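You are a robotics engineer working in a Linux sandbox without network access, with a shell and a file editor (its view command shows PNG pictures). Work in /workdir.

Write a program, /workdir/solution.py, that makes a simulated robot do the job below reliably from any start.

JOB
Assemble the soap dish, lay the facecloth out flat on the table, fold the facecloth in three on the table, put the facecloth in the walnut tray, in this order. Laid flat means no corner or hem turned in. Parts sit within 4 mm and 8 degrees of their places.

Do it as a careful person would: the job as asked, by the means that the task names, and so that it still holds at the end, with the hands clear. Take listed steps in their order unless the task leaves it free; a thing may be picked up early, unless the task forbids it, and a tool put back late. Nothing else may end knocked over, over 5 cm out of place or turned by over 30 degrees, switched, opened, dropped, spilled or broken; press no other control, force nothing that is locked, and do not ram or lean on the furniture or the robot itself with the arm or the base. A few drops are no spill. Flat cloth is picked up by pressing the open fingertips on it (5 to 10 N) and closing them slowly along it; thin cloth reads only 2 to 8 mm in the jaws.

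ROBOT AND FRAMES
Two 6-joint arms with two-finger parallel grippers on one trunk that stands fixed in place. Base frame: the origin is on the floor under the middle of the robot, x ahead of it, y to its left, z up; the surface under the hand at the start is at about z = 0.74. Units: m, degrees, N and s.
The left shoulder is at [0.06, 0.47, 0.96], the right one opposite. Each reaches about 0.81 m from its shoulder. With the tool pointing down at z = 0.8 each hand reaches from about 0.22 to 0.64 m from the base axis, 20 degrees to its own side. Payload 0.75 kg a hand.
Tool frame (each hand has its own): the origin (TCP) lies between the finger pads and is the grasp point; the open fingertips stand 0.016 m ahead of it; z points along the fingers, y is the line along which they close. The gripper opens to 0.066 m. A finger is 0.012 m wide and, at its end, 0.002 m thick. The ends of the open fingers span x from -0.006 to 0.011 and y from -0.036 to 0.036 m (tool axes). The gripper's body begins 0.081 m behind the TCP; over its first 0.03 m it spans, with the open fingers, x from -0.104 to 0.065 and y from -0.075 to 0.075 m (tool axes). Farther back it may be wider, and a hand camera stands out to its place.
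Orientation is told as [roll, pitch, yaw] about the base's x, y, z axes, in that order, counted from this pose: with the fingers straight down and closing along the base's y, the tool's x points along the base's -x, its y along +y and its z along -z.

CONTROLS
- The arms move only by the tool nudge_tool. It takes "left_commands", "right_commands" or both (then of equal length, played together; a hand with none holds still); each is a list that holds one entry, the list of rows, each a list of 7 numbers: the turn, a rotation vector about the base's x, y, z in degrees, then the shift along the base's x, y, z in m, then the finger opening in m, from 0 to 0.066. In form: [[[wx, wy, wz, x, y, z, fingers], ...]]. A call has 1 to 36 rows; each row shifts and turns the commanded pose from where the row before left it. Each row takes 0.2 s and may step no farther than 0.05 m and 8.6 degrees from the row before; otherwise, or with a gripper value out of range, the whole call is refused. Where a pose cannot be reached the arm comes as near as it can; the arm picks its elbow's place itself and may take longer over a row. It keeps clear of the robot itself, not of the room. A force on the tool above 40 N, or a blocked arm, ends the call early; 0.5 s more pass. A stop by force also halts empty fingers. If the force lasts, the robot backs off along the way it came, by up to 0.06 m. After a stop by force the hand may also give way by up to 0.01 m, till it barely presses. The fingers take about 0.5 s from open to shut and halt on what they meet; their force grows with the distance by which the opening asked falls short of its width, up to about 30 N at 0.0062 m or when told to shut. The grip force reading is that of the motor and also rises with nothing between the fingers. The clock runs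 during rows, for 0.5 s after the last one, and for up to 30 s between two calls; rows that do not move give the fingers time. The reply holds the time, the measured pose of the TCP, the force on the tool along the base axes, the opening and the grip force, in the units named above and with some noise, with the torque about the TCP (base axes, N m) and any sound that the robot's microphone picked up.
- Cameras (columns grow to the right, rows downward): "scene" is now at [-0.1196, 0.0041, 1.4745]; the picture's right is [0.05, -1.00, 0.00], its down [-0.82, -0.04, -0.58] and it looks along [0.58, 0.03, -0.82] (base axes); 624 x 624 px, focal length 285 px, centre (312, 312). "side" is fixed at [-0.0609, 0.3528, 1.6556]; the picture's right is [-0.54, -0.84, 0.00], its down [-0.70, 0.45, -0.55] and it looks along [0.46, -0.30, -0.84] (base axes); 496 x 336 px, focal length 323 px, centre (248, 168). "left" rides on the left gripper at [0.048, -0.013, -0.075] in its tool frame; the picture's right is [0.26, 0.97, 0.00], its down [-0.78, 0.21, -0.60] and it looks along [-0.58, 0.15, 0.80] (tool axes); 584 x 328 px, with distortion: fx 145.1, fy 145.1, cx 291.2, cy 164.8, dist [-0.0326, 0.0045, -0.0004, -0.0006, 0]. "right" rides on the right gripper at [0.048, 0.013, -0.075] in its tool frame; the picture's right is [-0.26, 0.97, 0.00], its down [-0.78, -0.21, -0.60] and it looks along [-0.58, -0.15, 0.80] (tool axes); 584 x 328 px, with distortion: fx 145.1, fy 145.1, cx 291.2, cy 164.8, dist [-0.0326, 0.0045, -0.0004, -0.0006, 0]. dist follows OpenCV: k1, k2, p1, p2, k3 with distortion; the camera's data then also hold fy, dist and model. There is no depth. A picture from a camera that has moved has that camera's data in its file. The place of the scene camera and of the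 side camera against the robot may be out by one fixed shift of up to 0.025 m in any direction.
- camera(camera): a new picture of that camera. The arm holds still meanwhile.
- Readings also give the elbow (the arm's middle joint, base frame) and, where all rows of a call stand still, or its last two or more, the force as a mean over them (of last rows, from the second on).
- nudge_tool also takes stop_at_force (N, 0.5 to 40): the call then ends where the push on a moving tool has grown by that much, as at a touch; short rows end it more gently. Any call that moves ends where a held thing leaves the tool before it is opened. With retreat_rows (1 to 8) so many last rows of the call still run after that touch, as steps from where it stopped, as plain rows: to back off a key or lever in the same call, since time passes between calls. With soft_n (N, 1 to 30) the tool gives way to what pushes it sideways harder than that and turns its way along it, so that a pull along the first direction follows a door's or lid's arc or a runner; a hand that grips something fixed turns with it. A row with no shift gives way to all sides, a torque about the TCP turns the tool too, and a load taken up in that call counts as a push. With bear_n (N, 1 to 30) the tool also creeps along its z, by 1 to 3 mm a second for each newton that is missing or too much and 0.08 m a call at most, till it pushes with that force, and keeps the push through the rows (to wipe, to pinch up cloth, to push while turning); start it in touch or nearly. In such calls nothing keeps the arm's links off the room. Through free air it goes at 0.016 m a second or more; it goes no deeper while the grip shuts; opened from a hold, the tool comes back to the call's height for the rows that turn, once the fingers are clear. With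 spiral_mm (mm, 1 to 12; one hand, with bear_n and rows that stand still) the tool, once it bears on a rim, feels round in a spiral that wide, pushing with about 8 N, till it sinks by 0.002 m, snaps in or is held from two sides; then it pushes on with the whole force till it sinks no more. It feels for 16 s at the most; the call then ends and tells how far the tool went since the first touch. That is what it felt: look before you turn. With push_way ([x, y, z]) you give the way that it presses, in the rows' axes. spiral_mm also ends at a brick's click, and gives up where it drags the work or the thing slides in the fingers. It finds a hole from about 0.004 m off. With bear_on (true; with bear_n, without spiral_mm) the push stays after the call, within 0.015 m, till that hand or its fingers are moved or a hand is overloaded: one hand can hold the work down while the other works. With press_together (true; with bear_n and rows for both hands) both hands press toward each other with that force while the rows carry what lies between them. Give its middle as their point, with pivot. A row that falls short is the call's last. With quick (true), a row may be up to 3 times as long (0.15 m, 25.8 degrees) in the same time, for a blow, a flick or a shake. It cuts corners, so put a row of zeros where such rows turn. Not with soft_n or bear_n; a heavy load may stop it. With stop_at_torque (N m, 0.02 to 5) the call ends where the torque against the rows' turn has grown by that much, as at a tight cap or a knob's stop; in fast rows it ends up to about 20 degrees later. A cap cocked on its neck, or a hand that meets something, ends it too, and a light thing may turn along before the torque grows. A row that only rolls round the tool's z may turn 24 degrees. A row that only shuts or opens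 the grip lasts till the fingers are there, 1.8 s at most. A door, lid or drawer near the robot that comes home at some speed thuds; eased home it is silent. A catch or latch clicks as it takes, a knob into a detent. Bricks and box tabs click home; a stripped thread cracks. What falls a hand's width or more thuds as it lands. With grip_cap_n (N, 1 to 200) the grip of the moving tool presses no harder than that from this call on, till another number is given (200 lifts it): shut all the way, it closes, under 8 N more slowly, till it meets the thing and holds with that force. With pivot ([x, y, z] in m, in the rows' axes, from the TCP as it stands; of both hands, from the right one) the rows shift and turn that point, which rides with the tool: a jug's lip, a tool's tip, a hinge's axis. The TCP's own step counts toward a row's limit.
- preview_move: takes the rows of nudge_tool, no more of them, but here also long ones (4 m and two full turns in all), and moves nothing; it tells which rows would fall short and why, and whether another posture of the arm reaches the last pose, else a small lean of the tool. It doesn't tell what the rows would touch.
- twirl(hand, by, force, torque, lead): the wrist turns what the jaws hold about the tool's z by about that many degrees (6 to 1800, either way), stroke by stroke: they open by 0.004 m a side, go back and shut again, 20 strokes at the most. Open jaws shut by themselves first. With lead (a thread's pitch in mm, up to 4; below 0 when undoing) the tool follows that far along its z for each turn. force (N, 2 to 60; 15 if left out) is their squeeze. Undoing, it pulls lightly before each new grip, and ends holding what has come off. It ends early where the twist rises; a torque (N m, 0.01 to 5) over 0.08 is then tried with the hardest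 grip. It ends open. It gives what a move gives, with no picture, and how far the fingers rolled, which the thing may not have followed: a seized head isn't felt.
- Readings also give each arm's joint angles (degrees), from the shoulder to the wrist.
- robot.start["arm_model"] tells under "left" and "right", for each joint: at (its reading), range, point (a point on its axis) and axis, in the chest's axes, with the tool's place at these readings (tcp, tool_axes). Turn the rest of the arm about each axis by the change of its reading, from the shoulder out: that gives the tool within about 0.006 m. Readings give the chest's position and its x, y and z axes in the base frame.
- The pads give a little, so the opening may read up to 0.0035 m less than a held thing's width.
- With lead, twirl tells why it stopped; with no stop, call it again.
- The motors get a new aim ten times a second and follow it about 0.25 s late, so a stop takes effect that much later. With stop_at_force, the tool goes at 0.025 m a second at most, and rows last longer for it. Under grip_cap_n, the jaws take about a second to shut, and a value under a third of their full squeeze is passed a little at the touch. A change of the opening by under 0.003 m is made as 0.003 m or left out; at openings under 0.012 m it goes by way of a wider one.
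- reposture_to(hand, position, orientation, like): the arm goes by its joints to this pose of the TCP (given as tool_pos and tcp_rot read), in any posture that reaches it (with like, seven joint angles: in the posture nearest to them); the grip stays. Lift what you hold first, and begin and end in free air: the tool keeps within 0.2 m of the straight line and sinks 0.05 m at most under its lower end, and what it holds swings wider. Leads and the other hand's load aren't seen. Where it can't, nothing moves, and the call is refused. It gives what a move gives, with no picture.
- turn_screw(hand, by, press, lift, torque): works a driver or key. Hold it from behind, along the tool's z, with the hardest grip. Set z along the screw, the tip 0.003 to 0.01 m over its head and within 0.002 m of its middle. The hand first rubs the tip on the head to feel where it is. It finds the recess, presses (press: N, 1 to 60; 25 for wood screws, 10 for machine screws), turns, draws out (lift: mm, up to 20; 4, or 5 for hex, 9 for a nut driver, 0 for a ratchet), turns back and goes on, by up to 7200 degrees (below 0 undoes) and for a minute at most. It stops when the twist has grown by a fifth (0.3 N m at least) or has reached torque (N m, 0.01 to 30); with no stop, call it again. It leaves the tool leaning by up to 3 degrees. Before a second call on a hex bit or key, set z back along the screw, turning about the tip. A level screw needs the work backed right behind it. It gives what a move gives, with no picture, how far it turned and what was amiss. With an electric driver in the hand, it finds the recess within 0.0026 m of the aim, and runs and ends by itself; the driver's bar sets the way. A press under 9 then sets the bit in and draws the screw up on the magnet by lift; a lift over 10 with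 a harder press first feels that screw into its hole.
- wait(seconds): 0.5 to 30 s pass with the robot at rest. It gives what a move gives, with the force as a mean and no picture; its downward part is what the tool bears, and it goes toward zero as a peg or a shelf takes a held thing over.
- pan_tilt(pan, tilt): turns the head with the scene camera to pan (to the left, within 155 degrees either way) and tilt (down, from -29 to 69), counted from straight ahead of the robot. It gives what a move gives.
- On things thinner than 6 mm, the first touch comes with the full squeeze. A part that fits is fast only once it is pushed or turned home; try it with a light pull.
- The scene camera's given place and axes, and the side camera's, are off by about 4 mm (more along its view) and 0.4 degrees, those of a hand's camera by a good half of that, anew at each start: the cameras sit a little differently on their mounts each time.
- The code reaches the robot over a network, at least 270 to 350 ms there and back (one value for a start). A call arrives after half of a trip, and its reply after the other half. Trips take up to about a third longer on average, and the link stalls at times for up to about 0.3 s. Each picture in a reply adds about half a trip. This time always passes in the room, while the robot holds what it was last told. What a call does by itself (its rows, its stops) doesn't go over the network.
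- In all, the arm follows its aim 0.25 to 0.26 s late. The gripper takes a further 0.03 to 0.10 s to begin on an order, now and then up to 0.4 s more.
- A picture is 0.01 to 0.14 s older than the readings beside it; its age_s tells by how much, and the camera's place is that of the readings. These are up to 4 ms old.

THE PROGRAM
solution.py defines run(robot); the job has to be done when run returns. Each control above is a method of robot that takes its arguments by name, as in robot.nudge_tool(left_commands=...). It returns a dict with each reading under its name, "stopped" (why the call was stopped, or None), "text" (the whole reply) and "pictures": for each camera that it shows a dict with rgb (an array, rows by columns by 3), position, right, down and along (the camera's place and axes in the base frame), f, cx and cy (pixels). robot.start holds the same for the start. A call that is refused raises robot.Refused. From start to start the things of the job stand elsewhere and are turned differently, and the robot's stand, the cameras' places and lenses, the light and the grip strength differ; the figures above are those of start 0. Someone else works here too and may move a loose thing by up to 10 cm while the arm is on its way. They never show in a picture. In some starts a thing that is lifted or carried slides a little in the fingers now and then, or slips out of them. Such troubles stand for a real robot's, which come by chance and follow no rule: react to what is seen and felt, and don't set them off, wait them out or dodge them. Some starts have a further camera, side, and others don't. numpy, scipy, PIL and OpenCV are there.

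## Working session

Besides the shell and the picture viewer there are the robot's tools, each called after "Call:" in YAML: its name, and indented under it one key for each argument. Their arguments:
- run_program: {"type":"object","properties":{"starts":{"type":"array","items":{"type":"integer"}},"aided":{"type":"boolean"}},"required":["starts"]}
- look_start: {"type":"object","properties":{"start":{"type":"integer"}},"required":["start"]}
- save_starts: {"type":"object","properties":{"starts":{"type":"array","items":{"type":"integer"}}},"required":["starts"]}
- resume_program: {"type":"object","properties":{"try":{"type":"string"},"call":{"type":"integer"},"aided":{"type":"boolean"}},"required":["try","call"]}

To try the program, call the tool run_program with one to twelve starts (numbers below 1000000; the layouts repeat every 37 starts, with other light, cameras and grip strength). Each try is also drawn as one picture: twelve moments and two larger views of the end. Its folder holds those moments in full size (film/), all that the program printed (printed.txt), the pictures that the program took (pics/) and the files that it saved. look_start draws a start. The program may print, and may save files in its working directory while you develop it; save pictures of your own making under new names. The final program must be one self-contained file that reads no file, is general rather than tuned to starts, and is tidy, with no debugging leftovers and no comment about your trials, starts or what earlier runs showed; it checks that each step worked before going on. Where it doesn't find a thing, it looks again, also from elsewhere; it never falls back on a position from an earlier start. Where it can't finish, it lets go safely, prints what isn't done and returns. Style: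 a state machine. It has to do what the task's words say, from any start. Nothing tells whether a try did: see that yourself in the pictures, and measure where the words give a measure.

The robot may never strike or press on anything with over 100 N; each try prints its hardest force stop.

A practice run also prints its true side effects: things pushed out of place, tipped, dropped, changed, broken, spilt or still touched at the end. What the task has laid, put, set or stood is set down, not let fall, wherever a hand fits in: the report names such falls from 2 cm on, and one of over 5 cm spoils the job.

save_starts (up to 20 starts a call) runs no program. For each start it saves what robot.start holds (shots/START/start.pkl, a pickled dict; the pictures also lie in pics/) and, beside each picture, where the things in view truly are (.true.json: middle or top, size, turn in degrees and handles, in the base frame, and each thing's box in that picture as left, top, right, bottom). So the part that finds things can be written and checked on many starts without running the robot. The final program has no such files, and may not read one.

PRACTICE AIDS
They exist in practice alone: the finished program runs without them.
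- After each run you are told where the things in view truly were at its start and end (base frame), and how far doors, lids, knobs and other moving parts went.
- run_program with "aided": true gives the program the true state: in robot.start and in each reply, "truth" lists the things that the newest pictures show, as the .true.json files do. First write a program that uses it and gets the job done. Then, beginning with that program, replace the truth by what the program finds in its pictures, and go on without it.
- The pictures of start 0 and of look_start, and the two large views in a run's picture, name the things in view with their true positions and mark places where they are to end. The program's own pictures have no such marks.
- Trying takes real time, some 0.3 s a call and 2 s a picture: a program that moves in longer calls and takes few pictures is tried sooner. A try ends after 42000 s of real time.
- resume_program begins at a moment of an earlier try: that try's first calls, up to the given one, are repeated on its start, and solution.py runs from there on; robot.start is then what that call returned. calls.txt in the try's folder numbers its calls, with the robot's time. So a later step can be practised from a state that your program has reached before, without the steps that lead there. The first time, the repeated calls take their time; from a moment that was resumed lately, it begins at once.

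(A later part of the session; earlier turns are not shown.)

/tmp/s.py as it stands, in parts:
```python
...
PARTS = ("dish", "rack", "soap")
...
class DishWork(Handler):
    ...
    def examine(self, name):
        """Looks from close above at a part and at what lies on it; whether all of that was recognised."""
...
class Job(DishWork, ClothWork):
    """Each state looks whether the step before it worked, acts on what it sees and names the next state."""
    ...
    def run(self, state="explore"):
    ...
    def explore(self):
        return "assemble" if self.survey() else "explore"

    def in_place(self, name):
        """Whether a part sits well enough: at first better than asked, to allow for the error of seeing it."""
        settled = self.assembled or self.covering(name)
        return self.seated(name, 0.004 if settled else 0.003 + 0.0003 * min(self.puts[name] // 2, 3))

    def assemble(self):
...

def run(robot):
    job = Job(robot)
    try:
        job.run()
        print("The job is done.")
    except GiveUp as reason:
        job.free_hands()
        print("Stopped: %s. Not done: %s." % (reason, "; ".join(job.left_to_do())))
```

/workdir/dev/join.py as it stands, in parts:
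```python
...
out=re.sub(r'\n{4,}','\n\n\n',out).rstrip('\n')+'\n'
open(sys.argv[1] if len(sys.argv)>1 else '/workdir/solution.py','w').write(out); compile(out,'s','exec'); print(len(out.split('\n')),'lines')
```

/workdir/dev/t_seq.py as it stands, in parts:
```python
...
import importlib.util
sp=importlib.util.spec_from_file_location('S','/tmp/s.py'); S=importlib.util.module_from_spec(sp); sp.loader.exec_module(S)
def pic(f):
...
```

View /workdir/view/s.png

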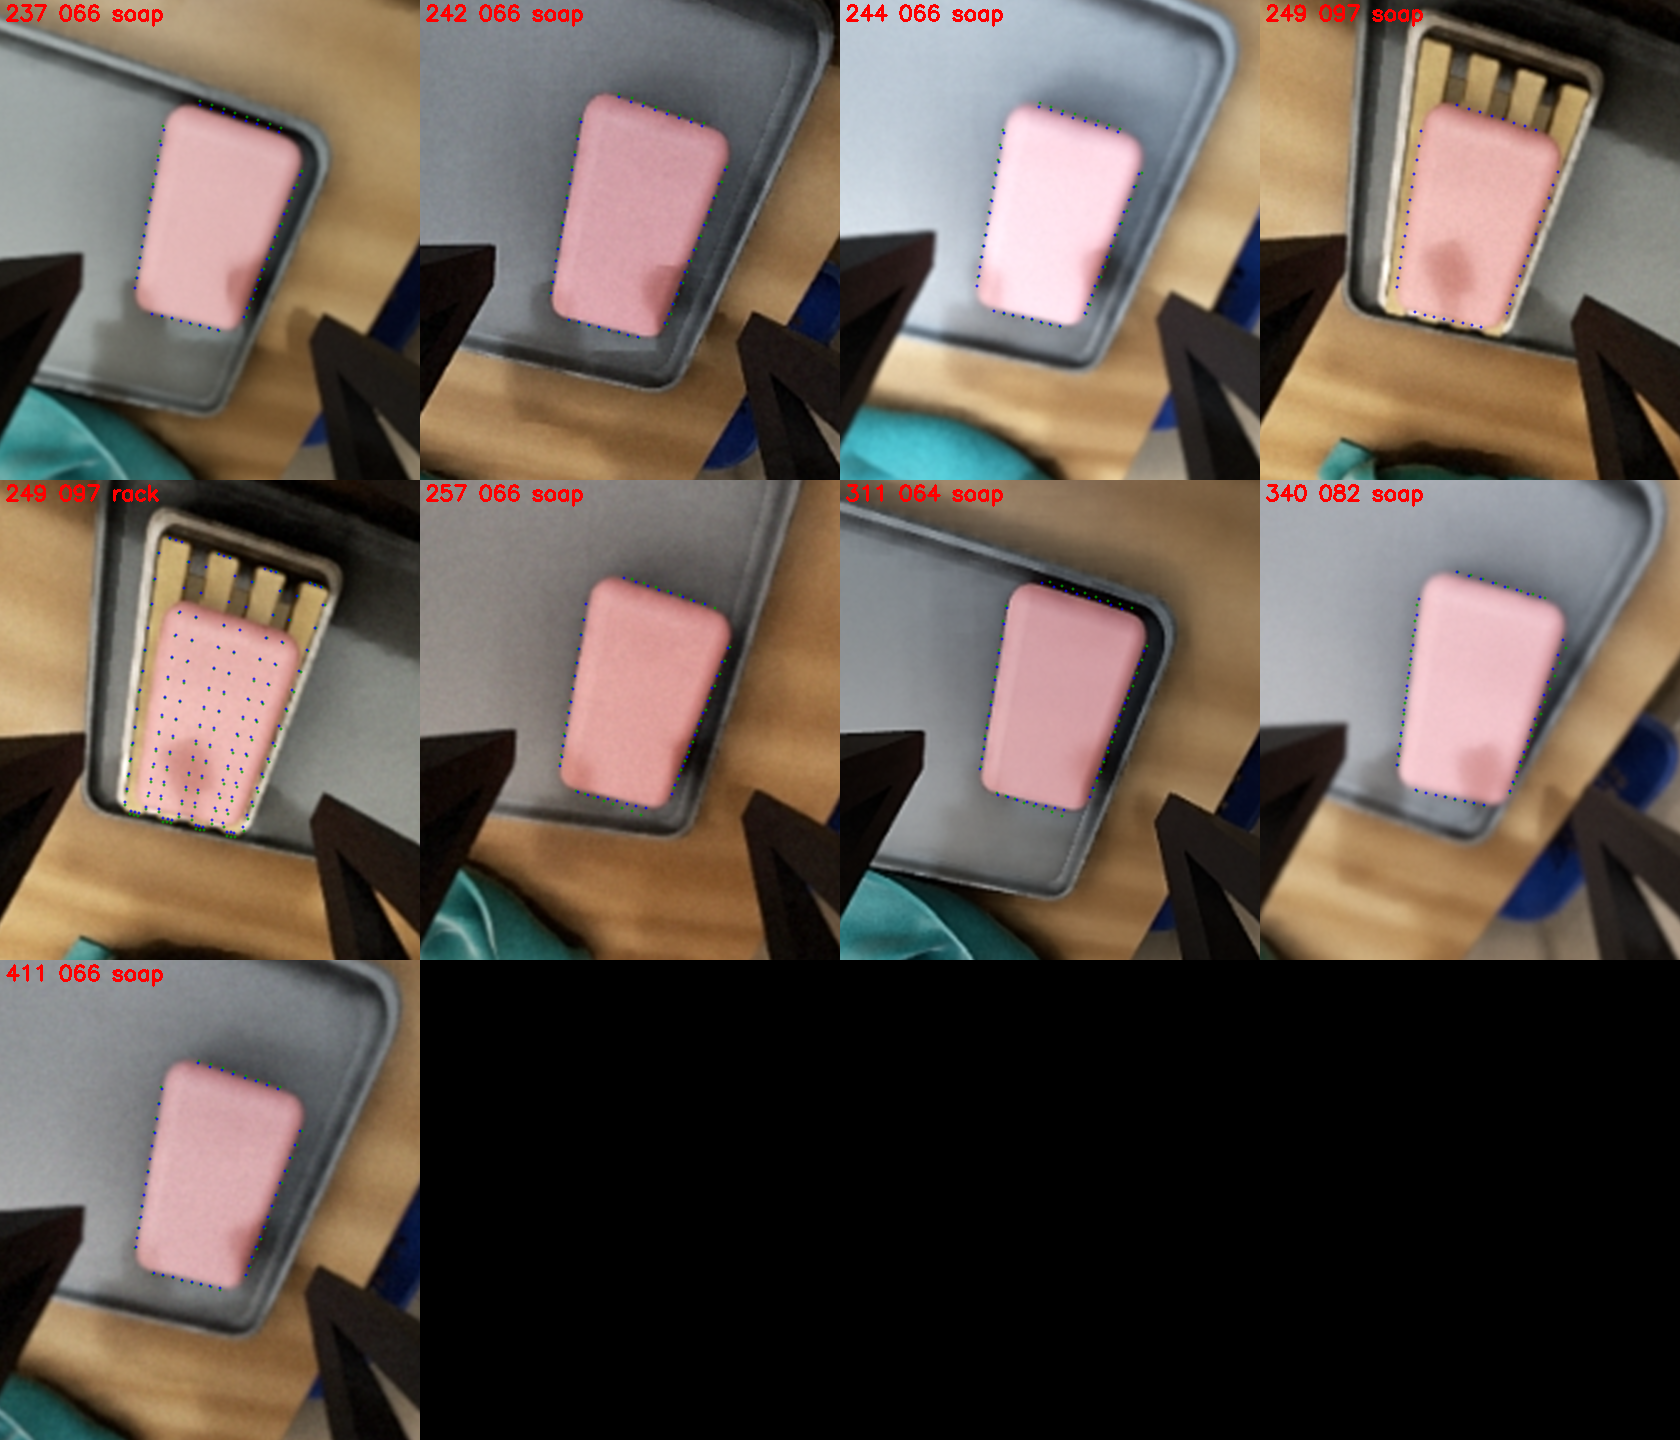

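```bash
cd /workdir && cat dev/x_full.py dev/join.py && python3 dev/join.py && cp solution.py /tmp/s.py && awk 'length>120' solution.py && wc -l solution.py && python3 - <<'E'
s=open('/tmp/s.py').read()
s=s.replace('''def run(robot):
    job = Job(robot)
    try:
        job.run()''','''def run(robot):
    global LOOK_HEIGHTS
    job = Job(robot)
    try:
        LOOK_HEIGHTS = (0.02, 0.035, 0.05)
        state = "explore"
        while state != "flatten" and sum(job.visits.values()) < 20:
            job.visits[state] += 1
            state = getattr(job, state)()
            print(state)
        for h in (0.02, 0.035, 0.05):
            print(h, job.examine("dish", h), [(n, (job.things[n].foot * 1000).round(1).tolist(), round(job.things[n].tilt, 1)) for n in PARTS], job.in_place("rack"), job.in_place("soap"))
        print("again", job.explore(), len(job.things))
        print(job.assemble(), [(n, (job.things[n].foot * 1000).round(1).tolist(), round(job.things[n].tilt, 1)) for n in PARTS])''')
open('/workdir/solution.py','w').write(s)
E
```

```text
import sys; sys.path.insert(0,'/workdir/dev')
from exp import *
@quiet
def run(robot):
    d=Dbg(robot); s=DevJob(d)
    d.extra=lambda:dict(mounts=s.eyes.mounts,given=s.eyes.given_mounts,offsets=s.arms.offsets,things=dict(s.things),friction=s.arms.friction)
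    s.run()
import glob,re,sys
out='''"""Assembles the soap dish, lays the facecloth flat, folds it in three and puts it in the walnut tray."""
'''
for f in sorted(glob.glob('/workdir/dev/[a-i]_*.py')):
    lines=[l for l in open(f).read().split('\n') if not l.endswith('# JOIN') and not l.endswith('# DEV')]
    out+='\n'.join(lines).strip('\n')+'\n\n\n'
out=re.sub(r'\n{4,}','\n\n\n',out).rstrip('\n')+'\n'
open(sys.argv[1] if len(sys.argv)>1 else '/workdir/solution.py','w').write(out); compile(out,'s','exec'); print(len(out.split('\n')),'lines')
1782 lines
1781 solution.py
```

Call:
run_program:
  starts: [420,409,260,333]

```text
start 420: the program ran to its end; ended at 204 s after 100 calls; force stops 0; side effects: none; picture: runs/071_start420/film.png
truly, at the start (base frame, m): china soap dish middle [0.295, 0.114, 0.755], turned 5.0 degrees; bamboo soap rack middle [0.287, 0.214, 0.756], turned 5.0 degrees; pink rose soap middle [0.279, 0.302, 0.758], turned 5.0 degrees; facecloth middle [0.582, 0.212, 0.757], its own corners [[0.692, 0.181, 0.747], [0.6, 0.258, 0.743], [0.561, 0.345, 0.768], [0.486, 0.093, 0.744]], 36% lying open; table top [0.588, -0.229, 0.74], turned 90.0 degrees; walnut tray top [0.424, -0.421, 0.746], turned 89.0 degrees; grey soap tray middle [0.287, 0.202, 0.746], turned -85.0 degrees
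truly, at the end (base frame, m): china soap dish middle [0.295, 0.112, 0.755], turned 5.0 degrees; bamboo soap rack middle [0.295, 0.111, 0.762], turned 5.0 degrees; pink rose soap middle [0.294, 0.111, 0.785], turned 4.0 degrees; facecloth middle [0.582, 0.212, 0.757], its own corners [[0.692, 0.181, 0.747], [0.6, 0.258, 0.743], [0.561, 0.345, 0.768], [0.486, 0.093, 0.744]], 36% lying open; table top [0.588, -0.229, 0.74], turned 90.0 degrees; walnut tray top [0.424, -0.421, 0.746], turned 89.0 degrees; walnut tray middle [0.424, -0.421, 0.753], turned -91.0 degrees
assemble
assemble
assemble
flatten
0.02 True [('dish', [298.7, 113.1, 745.7], 0.0), ('rack', [298.8, 113.1, 752.1], 0.1), ('soap', [298.1, 112.6, 771.3], 0.0)] True True
0.035 True [('dish', [298.6, 112.9, 745.7], 0.0), ('rack', [298.7, 112.8, 752.3], 0.1), ('soap', [297.8, 112.9, 771.3], 0.0)] True True
0.05 True [('dish', [298.0, 112.3, 745.7], 0.0), ('rack', [297.9, 112.3, 751.5], 0.0), ('soap', [297.3, 111.8, 771.7], 0.0)] True True
again assemble 5
flatten [('dish', [298.5, 112.9, 745.7], 0.0), ('rack', [298.6, 112.9, 752.0], 0.1), ('soap', [298.1, 112.6, 771.5], 0.0)]
The job is done.

start 409: the program ran to its end; ended at 188 s after 100 calls; force stops 0; side effects: none; picture: runs/071_start409/film.png
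truly, at the start (base frame, m): china soap dish middle [0.286, 0.238, 0.755], turned 2.0 degrees; bamboo soap rack middle [0.3, 0.353, 0.756], turned -173.0 degrees; pink rose soap middle [0.28, 0.426, 0.758], turned 2.0 degrees; facecloth middle [0.541, 0.34, 0.758], its own corners [[0.65, 0.362, 0.763], [0.539, 0.389, 0.743], [0.528, 0.413, 0.768], [0.479, 0.19, 0.743]], 36% lying open; table top [0.588, -0.128, 0.74], turned 90.0 degrees; walnut tray top [0.388, -0.327, 0.746], turned 83.0 degrees; grey soap tray middle [0.283, 0.326, 0.746], turned -88.0 degrees; walnut tray middle [0.388, -0.327, 0.753], turned -97.0 degrees
truly, at the end (base frame, m): china soap dish middle [0.286, 0.235, 0.755], turned 2.0 degrees; bamboo soap rack middle [0.285, 0.234, 0.762], turned -178.0 degrees; pink rose soap middle [0.286, 0.234, 0.785], turned 2.0 degrees; facecloth middle [0.541, 0.34, 0.758], its own corners [[0.65, 0.362, 0.763], [0.539, 0.389, 0.743], [0.528, 0.413, 0.768], [0.479, 0.19, 0.743]], 36% lying open; table top [0.588, -0.128, 0.74], turned 90.0 degrees; walnut tray top [0.388, -0.327, 0.746], turned 83.0 degrees
assemble
assemble
assemble
flatten
0.02 True [('dish', [280.1, 233.8, 745.4], 0.0), ('rack', [280.5, 233.3, 751.5], 0.0), ('soap', [280.3, 233.2, 771.7], 0.0)] True True
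0.035 True [('dish', [281.1, 233.9, 745.4], 0.0), ('rack', [280.7, 233.3, 751.6], 0.1), ('soap', [280.9, 233.1, 771.8], 0.0)] True True
0.05 True [('dish', [280.7, 233.9, 745.4], 0.0), ('rack', [280.6, 233.5, 751.7], 0.1), ('soap', [280.6, 233.3, 771.7], 0.0)] True True
again assemble 5
flatten [('dish', [280.3, 233.9, 745.4], 0.0), ('rack', [280.8, 233.3, 751.4], 0.0), ('soap', [280.6, 233.3, 771.6], 0.0)]
The job is done.

start 260: the program ran to its end; ended at 191 s after 100 calls; force stops 0; side effects: none; picture: runs/071_start260/film.png
truly, at the start (base frame, m): china soap dish middle [0.271, 0.165, 0.755], turned 0.0 degrees; bamboo soap rack middle [0.271, 0.265, 0.756], turned 0.0 degrees; pink rose soap middle [0.27, 0.353, 0.758], turned 0.0 degrees; facecloth middle [0.524, 0.217, 0.757], its own corners [[0.64, 0.216, 0.746], [0.528, 0.265, 0.743], [0.527, 0.277, 0.759], [0.442, 0.08, 0.743]], 35% lying open; table top [0.588, -0.178, 0.74], turned 90.0 degrees; walnut tray top [0.386, -0.408, 0.746], turned 92.0 degrees; grey soap tray middle [0.271, 0.253, 0.746], turned -90.0 degrees; walnut tray middle [0.386, -0.408, 0.753], turned -88.0 degrees
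truly, at the end (base frame, m): china soap dish middle [0.271, 0.162, 0.755], turned 1.0 degrees; bamboo soap rack middle [0.271, 0.161, 0.762], turned 1.0 degrees; pink rose soap middle [0.27, 0.161, 0.785], turned 1.0 degrees; facecloth middle [0.524, 0.217, 0.757], its own corners [[0.64, 0.216, 0.746], [0.528, 0.265, 0.743], [0.527, 0.277, 0.759], [0.442, 0.08, 0.743]], 35% lying open; table top [0.588, -0.178, 0.74], turned 90.0 degrees; walnut tray top [0.386, -0.408, 0.746], turned 92.0 degrees; walnut tray middle [0.386, -0.408, 0.753], turned -88.0 degrees
assemble
assemble
assemble
flatten
0.02 True [('dish', [267.3, 161.6, 746.0], 0.0), ('rack', [267.3, 161.5, 751.7], 0.0), ('soap', [268.3, 161.2, 772.3], 0.0)] True True
0.035 True [('dish', [267.3, 161.8, 746.0], 0.0), ('rack', [267.3, 161.5, 751.7], 0.0), ('soap', [267.2, 161.7, 772.3], 0.0)] True True
0.05 True [('dish', [267.0, 161.7, 746.0], 0.0), ('rack', [267.0, 161.4, 751.4], 0.0), ('soap', [267.0, 161.5, 772.2], 0.0)] True True
again assemble 5
flatten [('dish', [267.3, 161.8, 746.0], 0.0), ('rack', [267.2, 161.6, 751.8], 0.0), ('soap', [267.1, 161.4, 772.1], 0.0)]
The job is done.

start 333: the program ran to its end; ended at 194 s after 100 calls; force stops 0; side effects: none; picture: runs/071_start333/film.png
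truly, at the start (base frame, m): china soap dish middle [0.283, 0.198, 0.755], turned -1.0 degrees; bamboo soap rack middle [0.284, 0.298, 0.756], turned -1.0 degrees; pink rose soap middle [0.285, 0.386, 0.758], turned -1.0 degrees; facecloth middle [0.536, 0.316, 0.757], its own corners [[0.64, 0.279, 0.753], [0.553, 0.354, 0.742], [0.555, 0.388, 0.756], [0.485, 0.198, 0.743]], 35% lying open; table top [0.588, -0.128, 0.74], turned 90.0 degrees; walnut tray top [0.416, -0.32, 0.746], turned 74.0 degrees; grey soap tray middle [0.284, 0.286, 0.746], turned -91.0 degrees
truly, at the end (base frame, m): china soap dish middle [0.283, 0.195, 0.755], turned 0.0 degrees; bamboo soap rack middle [0.283, 0.196, 0.762], turned 0.0 degrees; pink rose soap middle [0.283, 0.195, 0.785], turned 0.0 degrees; facecloth middle [0.536, 0.316, 0.757], its own corners [[0.64, 0.279, 0.753], [0.553, 0.354, 0.742], [0.555, 0.388, 0.756], [0.485, 0.198, 0.743]], 35% lying open; table top [0.588, -0.128, 0.74], turned 90.0 degrees; walnut tray top [0.416, -0.32, 0.746], turned 74.0 degrees
assemble
assemble
assemble
flatten
0.02 True [('dish', [287.2, 197.2, 745.7], 0.0), ('rack', [287.5, 197.2, 751.5], 0.0), ('soap', [288.8, 197.3, 771.8], 0.0)] True True
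0.035 True [('dish', [287.0, 197.1, 745.7], 0.0), ('rack', [287.4, 197.1, 751.8], 0.0), ('soap', [287.2, 197.2, 771.8], 0.0)] True True
0.05 True [('dish', [287.0, 197.1, 745.7], 0.0), ('rack', [287.4, 197.1, 751.2], 0.0), ('soap', [287.0, 197.5, 772.1], 0.0)] True True
again assemble 5
flatten [('dish', [287.2, 197.0, 745.7], 0.0), ('rack', [287.6, 197.0, 751.6], 0.0), ('soap', [288.8, 197.2, 771.9], 0.0)]
The job is done.
```

```bash
cd /workdir && cp /tmp/s.py solution.py && a=$(grep -n -- '-- the facecloth\|-- the cloth' solution.py | head -1 | cut -d: -f1); grep -n '^# ---' solution.py; sed -n '/^# -.*cloth/,/^# -.*finding the things/p' solution.py | head -150
```

```text
15:# ---------------------------------------------------------------- the arms
242:# ---------------------------------------------------------------- pictures
359:# ---------------------------------------------------------------- rigid things
642:# ---------------------------------------------------------------- the cameras and the arms' errors
765:# ---------------------------------------------------------------- the cloth in a picture
903:# ---------------------------------------------------------------- finding the things on the table
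989:# ---------------------------------------------------------------- taking hold
1164:# ---------------------------------------------------------------- working the cloth
1385:# ---------------------------------------------------------------- the soap dish
1629:# ---------------------------------------------------------------- the job as a state machine
# ---------------------------------------------------------------- the cloth in a picture

LONG, SHORT = 0.32, 0.28
CLOTH_TOP = TABLE + 0.003


def cross(a, b):
    return a[..., 0] * b[..., 1] - a[..., 1] * b[..., 0]


def between(a, b, share):
    return a + share * (b - a)


class Tip:
    """A point of the cloth's outline where it turns: its place, its angle and the heading into the cloth."""

    def __init__(self, place, angle, inward, blunt=0.0, thickness=0.0):
        self.place, self.angle, self.inward, self.blunt, self.thickness = place, angle, inward, blunt, thickness

    def moved_to(self, place):
        return Tip(place, self.angle, self.inward, self.blunt, self.thickness)

    def doubt(self):
        """Under 1 for what looks like a flat corner of the cloth."""
        return ((self.angle - 92) / 14) ** 2 + (max(self.blunt - 0.004, 0) / 0.003) ** 2


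class Outline:
    """The cloth's outline on a level, as points STEP apart that run round it against the clock."""
    STEP = 0.002

    def __init__(self, view, points):
        self.view = view
        if cross(points, np.roll(points, -1, 0)).sum() < 0:
            points = points[::-1]
        points = np.vstack([points, points[:1]])
        run = np.r_[0, np.cumsum(np.linalg.norm(np.diff(points, axis=0), axis=1))]
        self.points = np.stack([np.interp(np.arange(0, run[-1], self.STEP), run, p) for p in points.T], 1)
        self.area = cross(self.points, np.roll(self.points, -1, 0)).sum() / 2

    def stretch(self, first, last):
        return self.points[np.arange(first, last + 1) % len(self.points)]

    def tips(self):
        ahead, back = (np.roll(self.points, k, 0) - self.points for k in (-12, 12))
        angles = np.degrees(np.arctan2(cross(ahead, back), (ahead * back).sum(1))) % 360
        tips = []
        for i in np.flatnonzero((angles == ndimage.minimum_filter1d(angles, 21, mode="wrap")) & (angles < 150)):
            lines = []
            for side in (self.stretch(i + 3, i + 17), self.stretch(i - 17, i - 3)):
                along = np.linalg.svd(side - side.mean(0))[2][0]
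                lines.append((side.mean(0), along * np.sign(along @ (side.mean(0) - self.points[i]))))
            (p, u), (q, v) = lines
            angle = np.degrees(np.arctan2(cross(u, v), u @ v)) % 360
            meet = p + u * cross(q - p, v) / max(cross(u, v), 0.1)
            blunt = np.linalg.norm(self.stretch(i - 5, i + 5) - meet, axis=1).min()
            place = meet if blunt < 0.006 else self.points[i]
            tips.append(Tip(place, angle, heading(u) + angle / 2, blunt))
        return tips

    def rectangle(self, along):
        """Its four sharpest tips, if it fills them: near left, far left, far right, near right along a heading."""
        tips = sorted(sorted(self.tips(), key=Tip.doubt)[:4], key=lambda t: (along - t.inward) % 360)
        if len(tips) < 4:
            return None
        corners = np.array([t.place for t in tips])
        spanned = cross(corners[2] - corners[0], corners[1] - corners[3]) / 2
        return tips if abs(self.area / max(spanned, 1e-6) - 1) < 0.08 else None

    def unevenness(self, corners):
        """The strongest light or shade between four corners, as a ridge or a rolled hem makes it."""
        near_left, far_left, far_right, near_right = (tip.place for tip in corners)
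        u, w = (share[..., None] for share in np.meshgrid(*[np.linspace(0.05, 0.95, 64)] * 2))
        places = between(between(near_left, far_left, u), between(near_right, far_right, u), w)
        light = self.view.sample(self.view.shades, self.view.pixels(np.dstack([places, CLOTH_TOP + 0 * u])))[..., 0]
        terms = np.dstack([u**i * w**j for i in range(3) for j in range(3 - i)])
        trend = terms @ np.linalg.lstsq(terms.reshape(-1, 6), light.ravel(), rcond=None)[0]
        return np.abs(cv2.GaussianBlur(light - trend, (0, 0), 1.5)).max()

    def flaw(self, corners):
        """Under 1 if the cloth lies flat between these corners. A rolled far hem looks shorter, wider and shaded."""
        left, far, right, near = sides(corners)
        return max((LONG + 0.003 - min(left, right)) / 0.005, (max(left, right) - LONG) / 0.02,
                   (SHORT - 0.005 - min(far, near)) / 0.008, (max(far, near) - SHORT + 0.001) / 0.004,
                   max(tip.doubt() for tip in corners) / 1.5, (self.unevenness(corners) - 0.05) / 0.04)

    def strip(self):
        """The middles of both ends of the smallest box round it, and that box's length and width."""
        a, b, c, d = cv2.boxPoints(cv2.minAreaRect(np.float32(self.points * 1000))).astype(float) / 1000
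        ends = max(((a + b) / 2, (c + d) / 2), ((b + c) / 2, (d + a) / 2), key=lambda e: np.linalg.norm(e[0] - e[1]))
        return ends, *sorted((np.linalg.norm(a - b), np.linalg.norm(b - c)), reverse=True)

    def folded_in_three(self, slack=0.0):
        _, length, width = self.strip()
        return (abs(length - SHORT - 0.005) < 0.022 + slack and 0.3 * LONG < width < 0.42 * LONG + slack
                and self.area > (0.85 - 2 * slack) * length * width)


def sides(tips):
    """The lengths of a rectangle's left, far, right and near side."""
    corners = np.array([t.place for t in tips])
    return np.linalg.norm(np.roll(corners, -1, 0) - corners, axis=1)


def greenness(view):
    """Near 0 on the table and on blue, under 0.2 on grey or white, but about 0.6 on the cloth."""
    light = cv2.GaussianBlur(view.rgb, (0, 0), 0.5) / np.exp(view.wood @ np.linalg.inv(MIX)).astype(np.float32)
    red, green, blue = np.moveaxis(light, -1, 0)
    return (green - red) / np.maximum(green, 0.2) * (blue < 2.1 * green)


def find_cloth(view, z=CLOTH_TOP):
    """The Outline of the largest patch of the cloth's colour on the table, or None."""
    green = greenness(view)
    x, y, _ = view.on_level(np.indices(green.shape)[::-1].reshape(2, -1).T, z).T.reshape(3, *green.shape)
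    labels, count = ndimage.label((green > 0.38) & (x > 0.1) & (x < FARTHEST + 0.1) & (np.abs(y) < 0.8))
    sizes = np.bincount(labels.ravel())[1:]
    if not count or sizes.max() < 200:
        return None
    near = cv2.dilate(np.uint8(labels == 1 + np.argmax(sizes)), np.ones((7, 7), np.uint8))
    fine = cv2.resize(green * near, None, fx=4, fy=4, interpolation=cv2.INTER_CUBIC) > 0.25
    cells = max(cv2.findContours(np.uint8(fine), cv2.RETR_EXTERNAL, cv2.CHAIN_APPROX_NONE)[0], key=len)[:, 0]
    pixels = ndimage.gaussian_filter1d((cells + 0.5) / 4 - 0.5, 2.0, axis=0, mode="wrap")
    return Outline(view, view.on_level(pixels, z)[:, :2])


def find_leaflet(view):
    """The places on the table that the white leaflet at the back stands on or hides."""
    plan = Plan((0.7, 0.0), 0.7, 0.01)
    light, red, yellow = np.moveaxis(view.sample(view.shades, plan.pixels(view, TABLE)) - view.wood, -1, 0)
    grid = plan.grid()
    white = (light > -0.15) & (yellow < -0.3) & (red > -0.7)
    labels, count = ndimage.label(white & (np.abs(grid[..., 0] - 0.75) < 0.2))
    sizes = np.bincount(labels.ravel())[1:]
    return grid[np.isin(labels, 1 + np.flatnonzero(sizes > 30))] if count else np.zeros((0, 2))


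# ---------------------------------------------------------------- finding the things on the table
# ---------------------------------------------------------------- working the cloth

LOW = TABLE + 0.012
DRAG_HEIGHT = TABLE + 0.025
CLOTH_REACH = 0.68
DISH_BERTH = 0.12               # how far a dragged corner keeps from the dish, so that the cloth clears the soap
STRIP_THICKNESS, HANG = 0.012, SHORT - 0.025
LAYING = [(-0.131, -0.007, 0.29), (-0.131, -0.007, 0.243), (-0.049, -0.003, 0.198), (0.009, 0.0, 0.148),
          (0.057, 0.002, 0.096), (0.089, 0.003, 0.048), (0.104, 0.004, 0.02)]   # from the middle of the tray's floor
BRUSH = 0.07                    # how far the hanging hem is drawn over the table, so that it trails
INSET = 0.013                   # how far inside the cloth's side the fingers hold a corner
```

```bash
cd /workdir && cat dev/f_handle.py
```

```text
from e_base import *  # JOIN

# ---------------------------------------------------------------- taking hold

PAD = np.array([0.0044, 0.0, FINGERTIP])    # the middle between the fingertips, in the tool's axes
DECK_FRONT, DECK_TOP = 0.195, 0.83
RIM = 0.008
PINCH_OUTSIDE = 0.007                       # how far beside the cloth the outer finger is set down
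CORNERS = np.array([[-1, 1], [1, 1], [1, -1], [-1, -1]]) / 2      # near left, far left, far right, near right
FULL_REACH = 0.71                           # farther from its shoulder than this, a wrist comes straight and may flip


def hand_points(opening):
    """Points that the fingertips sweep as they shut, and on the outside of the fingers and the gripper's body."""
    rings = [((-0.002, 0.011), y, FINGERTIP) for y in np.linspace(0, opening / 2 + 0.003, 5)]
    rings += [((-0.005, 0.011), opening / 2 + 0.009, 0.006), ((-0.008, 0.012), opening / 2 + 0.016, -0.004),
              ((-0.011, 0.013), opening / 2 + 0.02, -0.011), ((-0.015, 0.015), opening / 2 + 0.028, -0.025),
              ((0.04, 0.065), 0.03, -0.07), ((-0.04, 0.04), 0.075, -0.081), ((-0.104, 0.065), 0.04, -0.081)]
    return np.array([(x, sign * y, z) for xs, y, z in rings for x in xs for sign in (1, -1)])


def yaw_of(tool):
    """The yaw that the tool would have if it were set upright by the shortest way."""
    return heading(-(turn(lean_of(tool) * unit(np.cross(tool[:, 2], -UP))) @ tool)[:, 0])


def pinch_opening(tip):
    return 0.054 if tip.thickness else 0.04


def tips_at(hand, place, yaw):
    """The pose that brings the fingertips to a place, or as near to it as the arm reaches."""
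    outward = at(place - SHOULDER[hand], 0)
    place = place - max(np.linalg.norm(outward) - FULL_REACH, 0) * unit(outward)
    tool = reaching(hand, place + FINGERTIP * UP, yaw)
    return place - tool @ PAD, tool


class Handler(Station):
    """Knows where a hand fits, and pinches, carries and lets go of cloth."""
    unseen = np.zeros(2)        # the last tip that a hand's camera didn't show
    cramped = np.zeros(2)       # the last tip that, seen from close by, left the fingers no room
    misses = 0                  # pinches in a row that took nothing

    def room(self, places):
        """How far places on the table are from the nearest tray."""
        return np.minimum(*(self.things[name].distance(places) for name in TRAYS))

    def leaflet_room(self, places):
        if not len(self.leaflet):
            return np.full(np.shape(places)[:-1], 1.0)
        return spatial.cKDTree(self.leaflet).query(np.asarray(places)[..., :2])[0]

    def fits(self, position, tool, opening, but=(), margin=0.004):
        """Whether a hand in this pose is clear of the deck, the leaflet, the trays and what is on the grey one."""
        points = position + hand_points(opening) @ tool.T
        height = points[:, 2] - TABLE
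        blocked = (points[:, 0] < DECK_FRONT) & (points[:, 2] < DECK_TOP)
        blocked |= self.leaflet_room(points) < 0.02 - 0.1 * height
        for name in self.things.keys() - but:
            thing = self.things[name]
            distance = thing.distance(points)
            over = distance < 0.003 if name != "walnut tray" else np.abs(distance + RIM / 2) < RIM / 2 + 0.003
            blocked |= over & (points[:, 2] < thing.top[2] + margin)
        return not blocked.any()

    def floor(self, place):
        return TRAY_FLOOR if self.things["walnut tray"].distance(place) < 0 else TABLE

    def pinch_pose(self, hand, tip):
        """The best pose for pinching up a tip, one finger on the cloth and one beside it: (cost, pose or None)."""
        if np.linalg.norm(tip.place - self.cramped) < 0.005:
            return np.inf, None
        opening = pinch_opening(tip)
        spot = tip.place + (opening / 2 - PINCH_OUTSIDE) * way(tip.inward)
        spot = at(spot, self.floor(spot) + 0.003 + tip.thickness / 2)
        slant = turn(np.degrees(np.arcsin(tip.thickness / opening)) * at(way(tip.inward - 90), 0))
        outward = heading(spot - SHOULDER[hand])
        skews = (0,) if tip.thickness else (0, 15, -15, 30, -30, 45, -45)
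        for cost, skew, lean in sorted(((k / 30) ** 2 + (n / 30) ** 2, k, n) for k in skews for n in range(0, 49, 4)):
            yaw = wrap(tip.inward - 90 + skew, 180)
            tool = slant @ pointing(yaw, lean, outward + wrap(yaw - outward, 180))
            position = spot - tool @ PAD
            if reachable(hand, position, tool) and self.fits(position, tool, opening):
                return cost, (position, tool)
        return np.inf, None

    def choose_place(self, width=SHORT):
        """The corners of a free place on the table for the flat cloth, where the hands reach them best."""
        own = CORNERS * [LONG + SHORT - width, width]
        rim = np.vstack([np.linspace(own[i - 1], own[i], 15, endpoint=False) for i in (1, 2, 3, 0)])
        centres = Plan((0.44, -0.06), 0.16, 0.005).grid().reshape(-1, 1, 2)
        shoulders = np.array([SHOULDER[h][:2] for h in ("left", "left", "right", "right")])
        best = (np.inf, None)
        for yaw in range(-21, 40, 3):
            places = centres + rim @ rot_z(yaw)[:2, :2].T
            corners = places[:, ::15]
            room = np.minimum(self.room(places), self.things["walnut tray"].distance(places) - 0.015).min(1)
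            reach = np.linalg.norm(corners - shoulders, axis=2).max(1)
            cost = reach + 4 * np.maximum(reach - 0.66, 0) - 2 * np.minimum(room, 0.04) - 6 * np.minimum(room, 0.02)
            cost += 10 * np.maximum(0.26 - corners[..., 0].min(1), 0) + 3 * np.maximum(corners[..., 0].max(1) - 0.63, 0)
            cost += 3 * np.maximum(0.11 - self.leaflet_room(corners[:, 1:3]).min(1), 0)
            if cost.min() < best[0]:
                best = (cost.min(), corners[cost.argmin()])
        return best[1]

    def tips(self, hand):
        position, tool = self.arms.pose(hand)
        return position + tool @ PAD

    def holds(self, hand):
        return self.arms.width(hand) > 0.0012

    def seen_from_hand(self, hand, tip):
        """Where the hand's camera shows a tip of the cloth, or None if it has gone."""
        outline = find_cloth(self.eyes.look(hand), self.floor(tip.place) + 0.003 + tip.thickness)
        if outline is None:
            return None
        alike = [t.place for t in outline.tips() if not tip.thickness]
        for places, within in ((alike, 0.025), (outline.points if tip.doubt() > 2 else [], 0.015 + tip.thickness)):
            seen = min(places, key=lambda place: np.linalg.norm(place - tip.place), default=None)
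            if seen is not None and np.linalg.norm(seen - tip.place) < within:
                return seen
        return None

    def pinch(self, tips):
        """Pinches up a tip of the cloth with each of these hands, if it is still there; whether all hold it."""
        self.misses += 1
        poses = {h: self.pinch_pose(h, tip)[1] for h, tip in tips.items()}
        opening = max(map(pinch_opening, tips.values()))
        if None in poses.values():
            return False
        if not self.travel({h: (p + 0.07 * UP, tool) for h, (p, tool) in poses.items()}, jaw=opening):
            return False
        for hand, tip in tips.items():
            seen = self.seen_from_hand(hand, tip)
            print("      seen", hand, None if seen is None else (seen - tip.place).round(3))  # DEV
            if seen is not None:
                poses[hand] = (poses[hand][0] + at(seen - tip.place, 0), poses[hand][1])
            elif np.linalg.norm(tip.place - self.unseen) > 0.01:
                self.unseen = tip.place
                return False
            if not self.fits(*poses[hand], opening):
                print("      no room", hand)  # DEV
                poses[hand] = self.pinch_pose(hand, tip.moved_to(tip.place if seen is None else seen))[1]
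                if poses[hand] is None:
                    self.cramped = tip.place
                    return False
        self.arms.go({h: (p + 0.03 * UP, tool) for h, (p, tool) in poses.items()}, step=0.02)
        self.arms.go({h: (p + 0.006 * UP, tool) for h, (p, tool) in poses.items()}, step=0.012)
        print("      off", *[(self.arms.position(h) - poses[h][0]).round(3) for h in poses], [round(lean_of(t)) for _, t in poses.values()])  # DEV
        return self.press_and_close(tips, opening)

    def press_and_close(self, hands, opening):
        self.arms.jaws(hands, opening, 5, bear_n=7)
        closing = [[0.0] * 6 + [w] for w in np.r_[np.arange(opening - 0.005, 0.013, -0.005), 0.0, 0.0]]
        if not self.arms.send(dict.fromkeys(hands, closing), bear_n=7):
            self.arms.jaws(hands, 0.0, 2)
        print("      held", [self.arms.width(h) for h in hands])  # DEV
        if not all(map(self.holds, hands)):
            return False
        self.misses = 0
        return True

    def carry(self, paths, **options):
        """paths: for each hand a list of (place of the fingertips, yaw). Whether all hands still hold the cloth.

        After a stop, hands that still hold it go on to the paths' ends."""
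        paths = {h: [tips_at(h, *stop) for stop in path] for h, path in paths.items()}
        for _ in range(3):
            if self.arms.follow(paths, **options) or not any(map(self.holds, paths)):
                break
            print("      cut short:", self.arms.reply["stopped"], [l for l in self.arms.reply["text"].split("\n") if "reach" in l])  # DEV
            paths = {h: path[-1:] for h, path in paths.items()}
        print("      carried", self.arms.reply["stopped"], [self.arms.width(h) for h in paths], *[(self.arms.position(h) - paths[h][-1][0]).round(3) for h in paths])  # DEV
        return all(map(self.holds, paths))

    def let_go(self, hands, opening=0.03):
        self.arms.jaws(hands, opening, 2)
        self.arms.go({h: (self.arms.position(h) + max(TABLE + 0.1 - self.tips(h)[2], 0.0) * UP, self.arms.tool(h))
                      for h in hands}, step=0.015)
```

```bash
cd /workdir && cat dev/g_spread.py
```

```text
from f_handle import *  # JOIN

# ---------------------------------------------------------------- working the cloth

LOW = TABLE + 0.012
DRAG_HEIGHT = TABLE + 0.025
CLOTH_REACH = 0.68
DISH_BERTH = 0.12               # how far a dragged corner keeps from the dish, so that the cloth clears the soap
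STRIP_THICKNESS, HANG = 0.012, SHORT - 0.025
LAYING = [(-0.131, -0.007, 0.29), (-0.131, -0.007, 0.243), (-0.049, -0.003, 0.198), (0.009, 0.0, 0.148),
          (0.057, 0.002, 0.096), (0.089, 0.003, 0.048), (0.104, 0.004, 0.02)]   # from the middle of the tray's floor
BRUSH = 0.07                    # how far the hanging hem is drawn over the table, so that it trails
INSET = 0.013                   # how far inside the cloth's side the fingers hold a corner
FLOP = 0.042                    # how far ahead of the fingers a carried corner comes to lie


class ClothWork(Handler):
    """Drags, spreads, folds and stows the cloth."""
    thin_grips = 0
    slipped = False             # whether the folded cloth left the fingers before it was laid down

    def look_at_cloth(self, z=CLOTH_TOP):
        """The cloth's outline, from the hands' cameras if the scene camera doesn't show it, or None."""
        self.travel(ASIDE)
        scene = self.eyes.look("scene")
        self.leaflet = find_leaflet(scene)
        for name in TRAYS:
            self.track(scene, name)
        outline = find_cloth(scene, z)
        for hand in HANDS:
            if outline is None:
                self.travel({hand: viewpoint(hand, at((MIDDLE, 0.25 * SIGN[hand]), TABLE), 0.3, 0, 15)})
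                outline = find_cloth(self.eyes.look(hand), z)
                self.travel(ASIDE)
        return outline

    def best_pair(self, outline, avoid):
        """The two tips that most likely are neighbouring corners which the hands can take: (cost, tips by hand)."""
        tips = [t for t in outline.tips() if t.doubt() < 6]
        costs = {(h, t): self.pinch_pose(h, t)[0] for h in HANDS for t in tips}
        best = (np.inf, None)
        for left in tips:
            for right in tips:
                line = left.place - right.place
                span = np.linalg.norm(line)
                if 0.17 < span < LONG + 0.02 and abs(wrap(heading(line) - 90)) < 110:
                    cost = left.doubt() + right.doubt() + 0.5 * (costs["left", left] + costs["right", right])
                    cost += max(SHORT - 0.02 - span, 0) / 0.02 + abs(wrap(heading(line) - 90)) / 90
                    cost += (span > SHORT + 0.015) * (6.0 if outline.area > 0.88 * LONG * SHORT else 2.0)
                    cost += abs(abs(wrap(left.inward - right.inward)) - 90) / 30
                    cost += 3.0 * all(np.linalg.norm(t.place - avoid, axis=1).min() < 0.08 for t in (left, right))
                    if cost < best[0]:
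                        best = (cost, {"left": left, "right": right})
        return best

    def best_drag(self, outline, place):
        """The tip, the hand and the path by which the cloth is best drawn open toward a corner of its place."""
        best = (np.inf, None)
        for tip in outline.tips():
            for hand in HANDS:
                cost = min(tip.doubt(), 6) + 0.5 * self.pinch_pose(hand, tip)[0]
                for corner in between(place, place.mean(0), 0.15):
                    path = [tip.place, corner]
                    via = between(place[1], place[2], 0.3) + 0.08 * unit(place[0] - place[1])
                    passes_tray = self.things["grey tray"].distance(np.linspace(*path, 20)).min() < 0.12
                    if passes_tray and tip.place[1] > via[1] > corner[1]:
                        path.insert(1, via)
                    places = np.vstack([np.linspace(a, b, 12)[1:] for a, b in zip(path, path[1:])])
                    within = np.linalg.norm(places - SHOULDER[hand][:2], axis=1) < CLOTH_REACH
                    places = places[:np.argmin(np.r_[within, False])]
                    run = np.linalg.norm(places[-1] - tip.place) if len(places) else 0.0
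                    if run > 0.05:
                        total = cost + (wrap(heading(places[0] - tip.place) - tip.inward - 180) / 45) ** 2 - 6 * run
                        total += 100 * np.maximum(DISH_BERTH - self.things["dish"].distance(places), 0).mean()
                        if total < best[0]:
                            best = (total, (hand, tip, places))
        return best[1]

    def drag(self, hand, tip, places):
        start, yaw = self.tips(hand), yaw_of(self.arms.tool(hand))
        spin = np.clip(wrap(heading(places[-1] - places[max(len(places) - 4, 0)]) - tip.inward - 180), -45, 45)
        stops = [(at(start, self.height_over(start)), yaw)]
        stops += [(at(p, self.height_over(p)), yaw + spin * k / len(places)) for k, p in enumerate(places) if k % 2]
        self.carry({hand: stops + [(at(places[-1], LOW), yaw + spin)]})

    def hang_out(self, hand):
        """Lifts what the hand holds till the cloth hangs, and lays it down slantwise across its place."""
        place, start, yaw = self.choose_place(), self.tips(hand), yaw_of(self.arms.tool(hand))
        first, last = between(place[[1, 3] if hand == "left" else [2, 0]], place.mean(0), 0.2)
        stops = [(start, 0.3), (first, 0.4), (between(first, last, 0.2), 0.3), (last, 0.04), (last, LOW - TABLE)]
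        self.carry({hand: [(at(xy, TABLE + z), yaw * (k == 0)) for k, (xy, z) in enumerate(stops)]})

    def grab(self, outline):
        """Takes a heap as near its middle as the fingers fit; the hand that holds it, or None."""
        grid = Plan(outline.points.mean(0), 0.15, 0.01).grid().reshape(-1, 2)
        depths = [cv2.pointPolygonTest(np.float32(outline.points), tuple(spot), True) for spot in grid]
        for spot in grid[np.argsort(depths)[:-60:-1]]:
            hand = "left" if spot[1] > 0 else "right"
            for yaw in (0, 45, -45, 90):
                position, tool = tips_at(hand, at(spot, self.floor(spot) + 0.003), yaw)
                if lean_of(tool) < 40 and self.fits(position, tool, 0.05):
                    self.travel({hand: (position + 0.12 * UP, tool)}, jaw=0.05)
                    self.arms.go({hand: (position + 0.02 * UP, tool)}, step=0.012, free=False, stop_at_force=15)
                    return hand if self.press_and_close([hand], 0.05) else None
        return None

    def loosen(self, outline, hang):
        """Opens the cloth further with one hand, by dragging it or by letting it hang."""
        drag = self.best_drag(outline, self.choose_place()) if self.misses < 2 else None
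        print("   drag", drag and (drag[0], drag[1].place, drag[2][-1]), hang)  # DEV
        if drag is None:
            self.misses = 0
            hand = self.grab(find_cloth(outline.view, TABLE + 0.025) or outline)
            if hand:
                self.hang_out(hand)
        else:
            hand, tip, places = drag
            held = self.pinch({hand: tip})
            if held and hang:
                self.hang_out(hand)
            elif held:
                self.drag(hand, tip, places)
        self.let_go(HANDS)

    def height_over(self, place):
        """How high the fingertips pass over a place when they drag the cloth."""
        if self.things["grey tray"].distance(place) < 0.04:
            return TABLE + 0.08
        return DRAG_HEIGHT + 0.025 * (self.things["walnut tray"].distance(place) < 0.03)

    def spread(self, tips):
        """Lifts the cloth by two corners, lets it hang and lays it down toward the robot. Returns where they lie."""
        line = tips["left"].place - tips["right"].place
        width = LONG if np.linalg.norm(line) > SHORT + 0.015 else SHORT
        place = self.choose_place(width)
        if self.pinch(tips):
            along, across = unit(place[1] - place[0]), heading(place[0] - place[3])
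            near = between(place[0], place[3], 0.5)
            if way(tips["left"].inward) @ way(heading(line) - 90) < 0:
                near = near + 0.025 * along
            middle = between(tips["left"].place, tips["right"].place, 0.5)
            yaws = {h: yaw_of(self.arms.tool(h)) for h in HANDS}
            hang = LONG + SHORT - width - 0.02

            def stops(centre, z, share=1.0):
                spin = share * wrap(across - heading(line))
                half = between(np.linalg.norm(line) - 0.03, width - 0.03, share) / 2 * way(heading(line) + spin)
                return {h: (at(centre + SIGN[h] * half, z), np.clip(yaws[h] + spin, -75, 75)) for h in HANDS}

            brush = np.clip(self.leaflet_room(place[1:3]).min() - 0.03, 0.02, BRUSH)
            top = near + (hang + brush) * along
            rise = [stops(middle, TABLE + 0.06, 0.0)]
            rise += [stops(between(middle, top, k), TABLE + between(0.06, hang + 0.04, k), k)
                     for k in (0.33, 0.67, 1.0)]
            fall = [stops(top, TABLE + hang + 0.015), stops(near + (hang - 0.01) * along, TABLE + hang - 0.02),
                    stops(near + 0.06 * along, TABLE + 0.045), stops(near + 0.025 * along, LOW)]
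            for leg in (rise, fall):
                if any(map(self.holds, HANDS)):
                    self.carry({h: [stop[h] for stop in leg] for h in HANDS})
        self.let_go(HANDS)
        return place[[0, 3]]

    def fold(self, taken, opposite, share, floor):
        """Carries a left and a right corner a share of the way to the opposite ones and lays them on a floor."""
        if self.pinch(dict(zip(HANDS, taken))):
            goals = [between(start.place, end.place, share) for start, end in zip(taken, opposite)]
            paths = {}
            for hand, tip, goal, other in zip(HANDS, taken, goals, goals[::-1]):
                start, yaw = self.tips(hand)[:2], yaw_of(self.arms.tool(hand))
                end = goal + INSET * unit(other - goal) - FLOP * unit(goal - tip.place)
                paths[hand] = [(at(between(start, end, part), floor + z), yaw)
                               for part, z in ((0.1, 0.035), (0.5, 0.08), (0.8, 0.04), (1.0, 0.012))]
            self.carry({h: path[:-1] for h, path in paths.items()}, step=0.02)
            self.carry({h: path[-1:] for h, path in paths.items()}, step=0.012)
        self.let_go(HANDS)

    def stow(self, ends):
        """Takes the folded cloth by one end, lets it hang and lays it along the walnut tray, the same side up.

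        If the tray leaves the fingers no room, it draws the cloth away from it instead. False if it can do neither."""
        tips = [Tip(head, 180, heading(tail - head), thickness=STRIP_THICKNESS) for head, tail in (ends, ends[::-1])]
        tips.sort(key=lambda tip: abs(wrap(tip.inward - 135)))
        near_tray = self.things["walnut tray"].distance(between(*ends, 0.5)) < 0.05
        for head in tips if near_tray else tips[:1]:
            if self.pinch_pose("right", head)[1] is not None:
                if self.pinch({"right": head}) and self.has_all_layers():
                    self.slipped = not self.lift_and_lay(head)
                self.let_go(["right"])
                return True
        if near_tray or self.pinch_pose("left", tips[1])[1] is None:
            return False
        if self.pinch({"left": tips[1]}):
            start, yaw = self.tips("left")[:2], yaw_of(self.arms.tool("left"))
            away = [(at(start - run * way(tips[1].inward), LOW + 0.005), yaw) for run in (0.005, 0.04)]
            self.carry({"left": away}, step=0.01)
        self.let_go(["left"])
        return True

    def has_all_layers(self):
        """Whether the right hand's grip is as thick as the folded cloth; after each thin one it asks for less."""
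        enough = self.arms.width("right") > 0.008 - 0.0012 * self.thin_grips
        self.thin_grips += not enough
        return enough

    def lift_and_lay(self, head):
        start, yaw = self.tips("right"), yaw_of(self.arms.tool("right"))
        above = start[:2] + 0.75 * HANG * way(head.inward)
        rise = [(at(xy, TABLE + z), yaw) for xy, z in ((start, 0.05), (above, 0.9 * HANG), (above, HANG + 0.06))]
        return self.carry({"right": rise}, step=0.02) and self.lay_in_tray(yaw - head.inward)

    def lay_in_tray(self, skew):
        """skew: the yaw of the hand less the heading in which the strip lay from it."""
        for _ in range(3):
            tray, yaw = self.things["walnut tray"], yaw_of(self.arms.tool("right"))
            over, *down = [(at(tray.foot, TRAY_FLOOR) + rot_z(tray.yaw) @ stop, wrap(tray.yaw + 180 + skew))
                           for stop in LAYING]
            halfway = (between(self.tips("right"), over[0], 0.5), between(yaw, over[1], 0.5))
            if not self.carry({"right": [halfway, over]}, step=0.02, twist=5.0):
                return False
            if not self.track(self.eyes.look("scene"), "walnut tray"):
                break
        return self.carry({"right": down}, step=0.015)
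```

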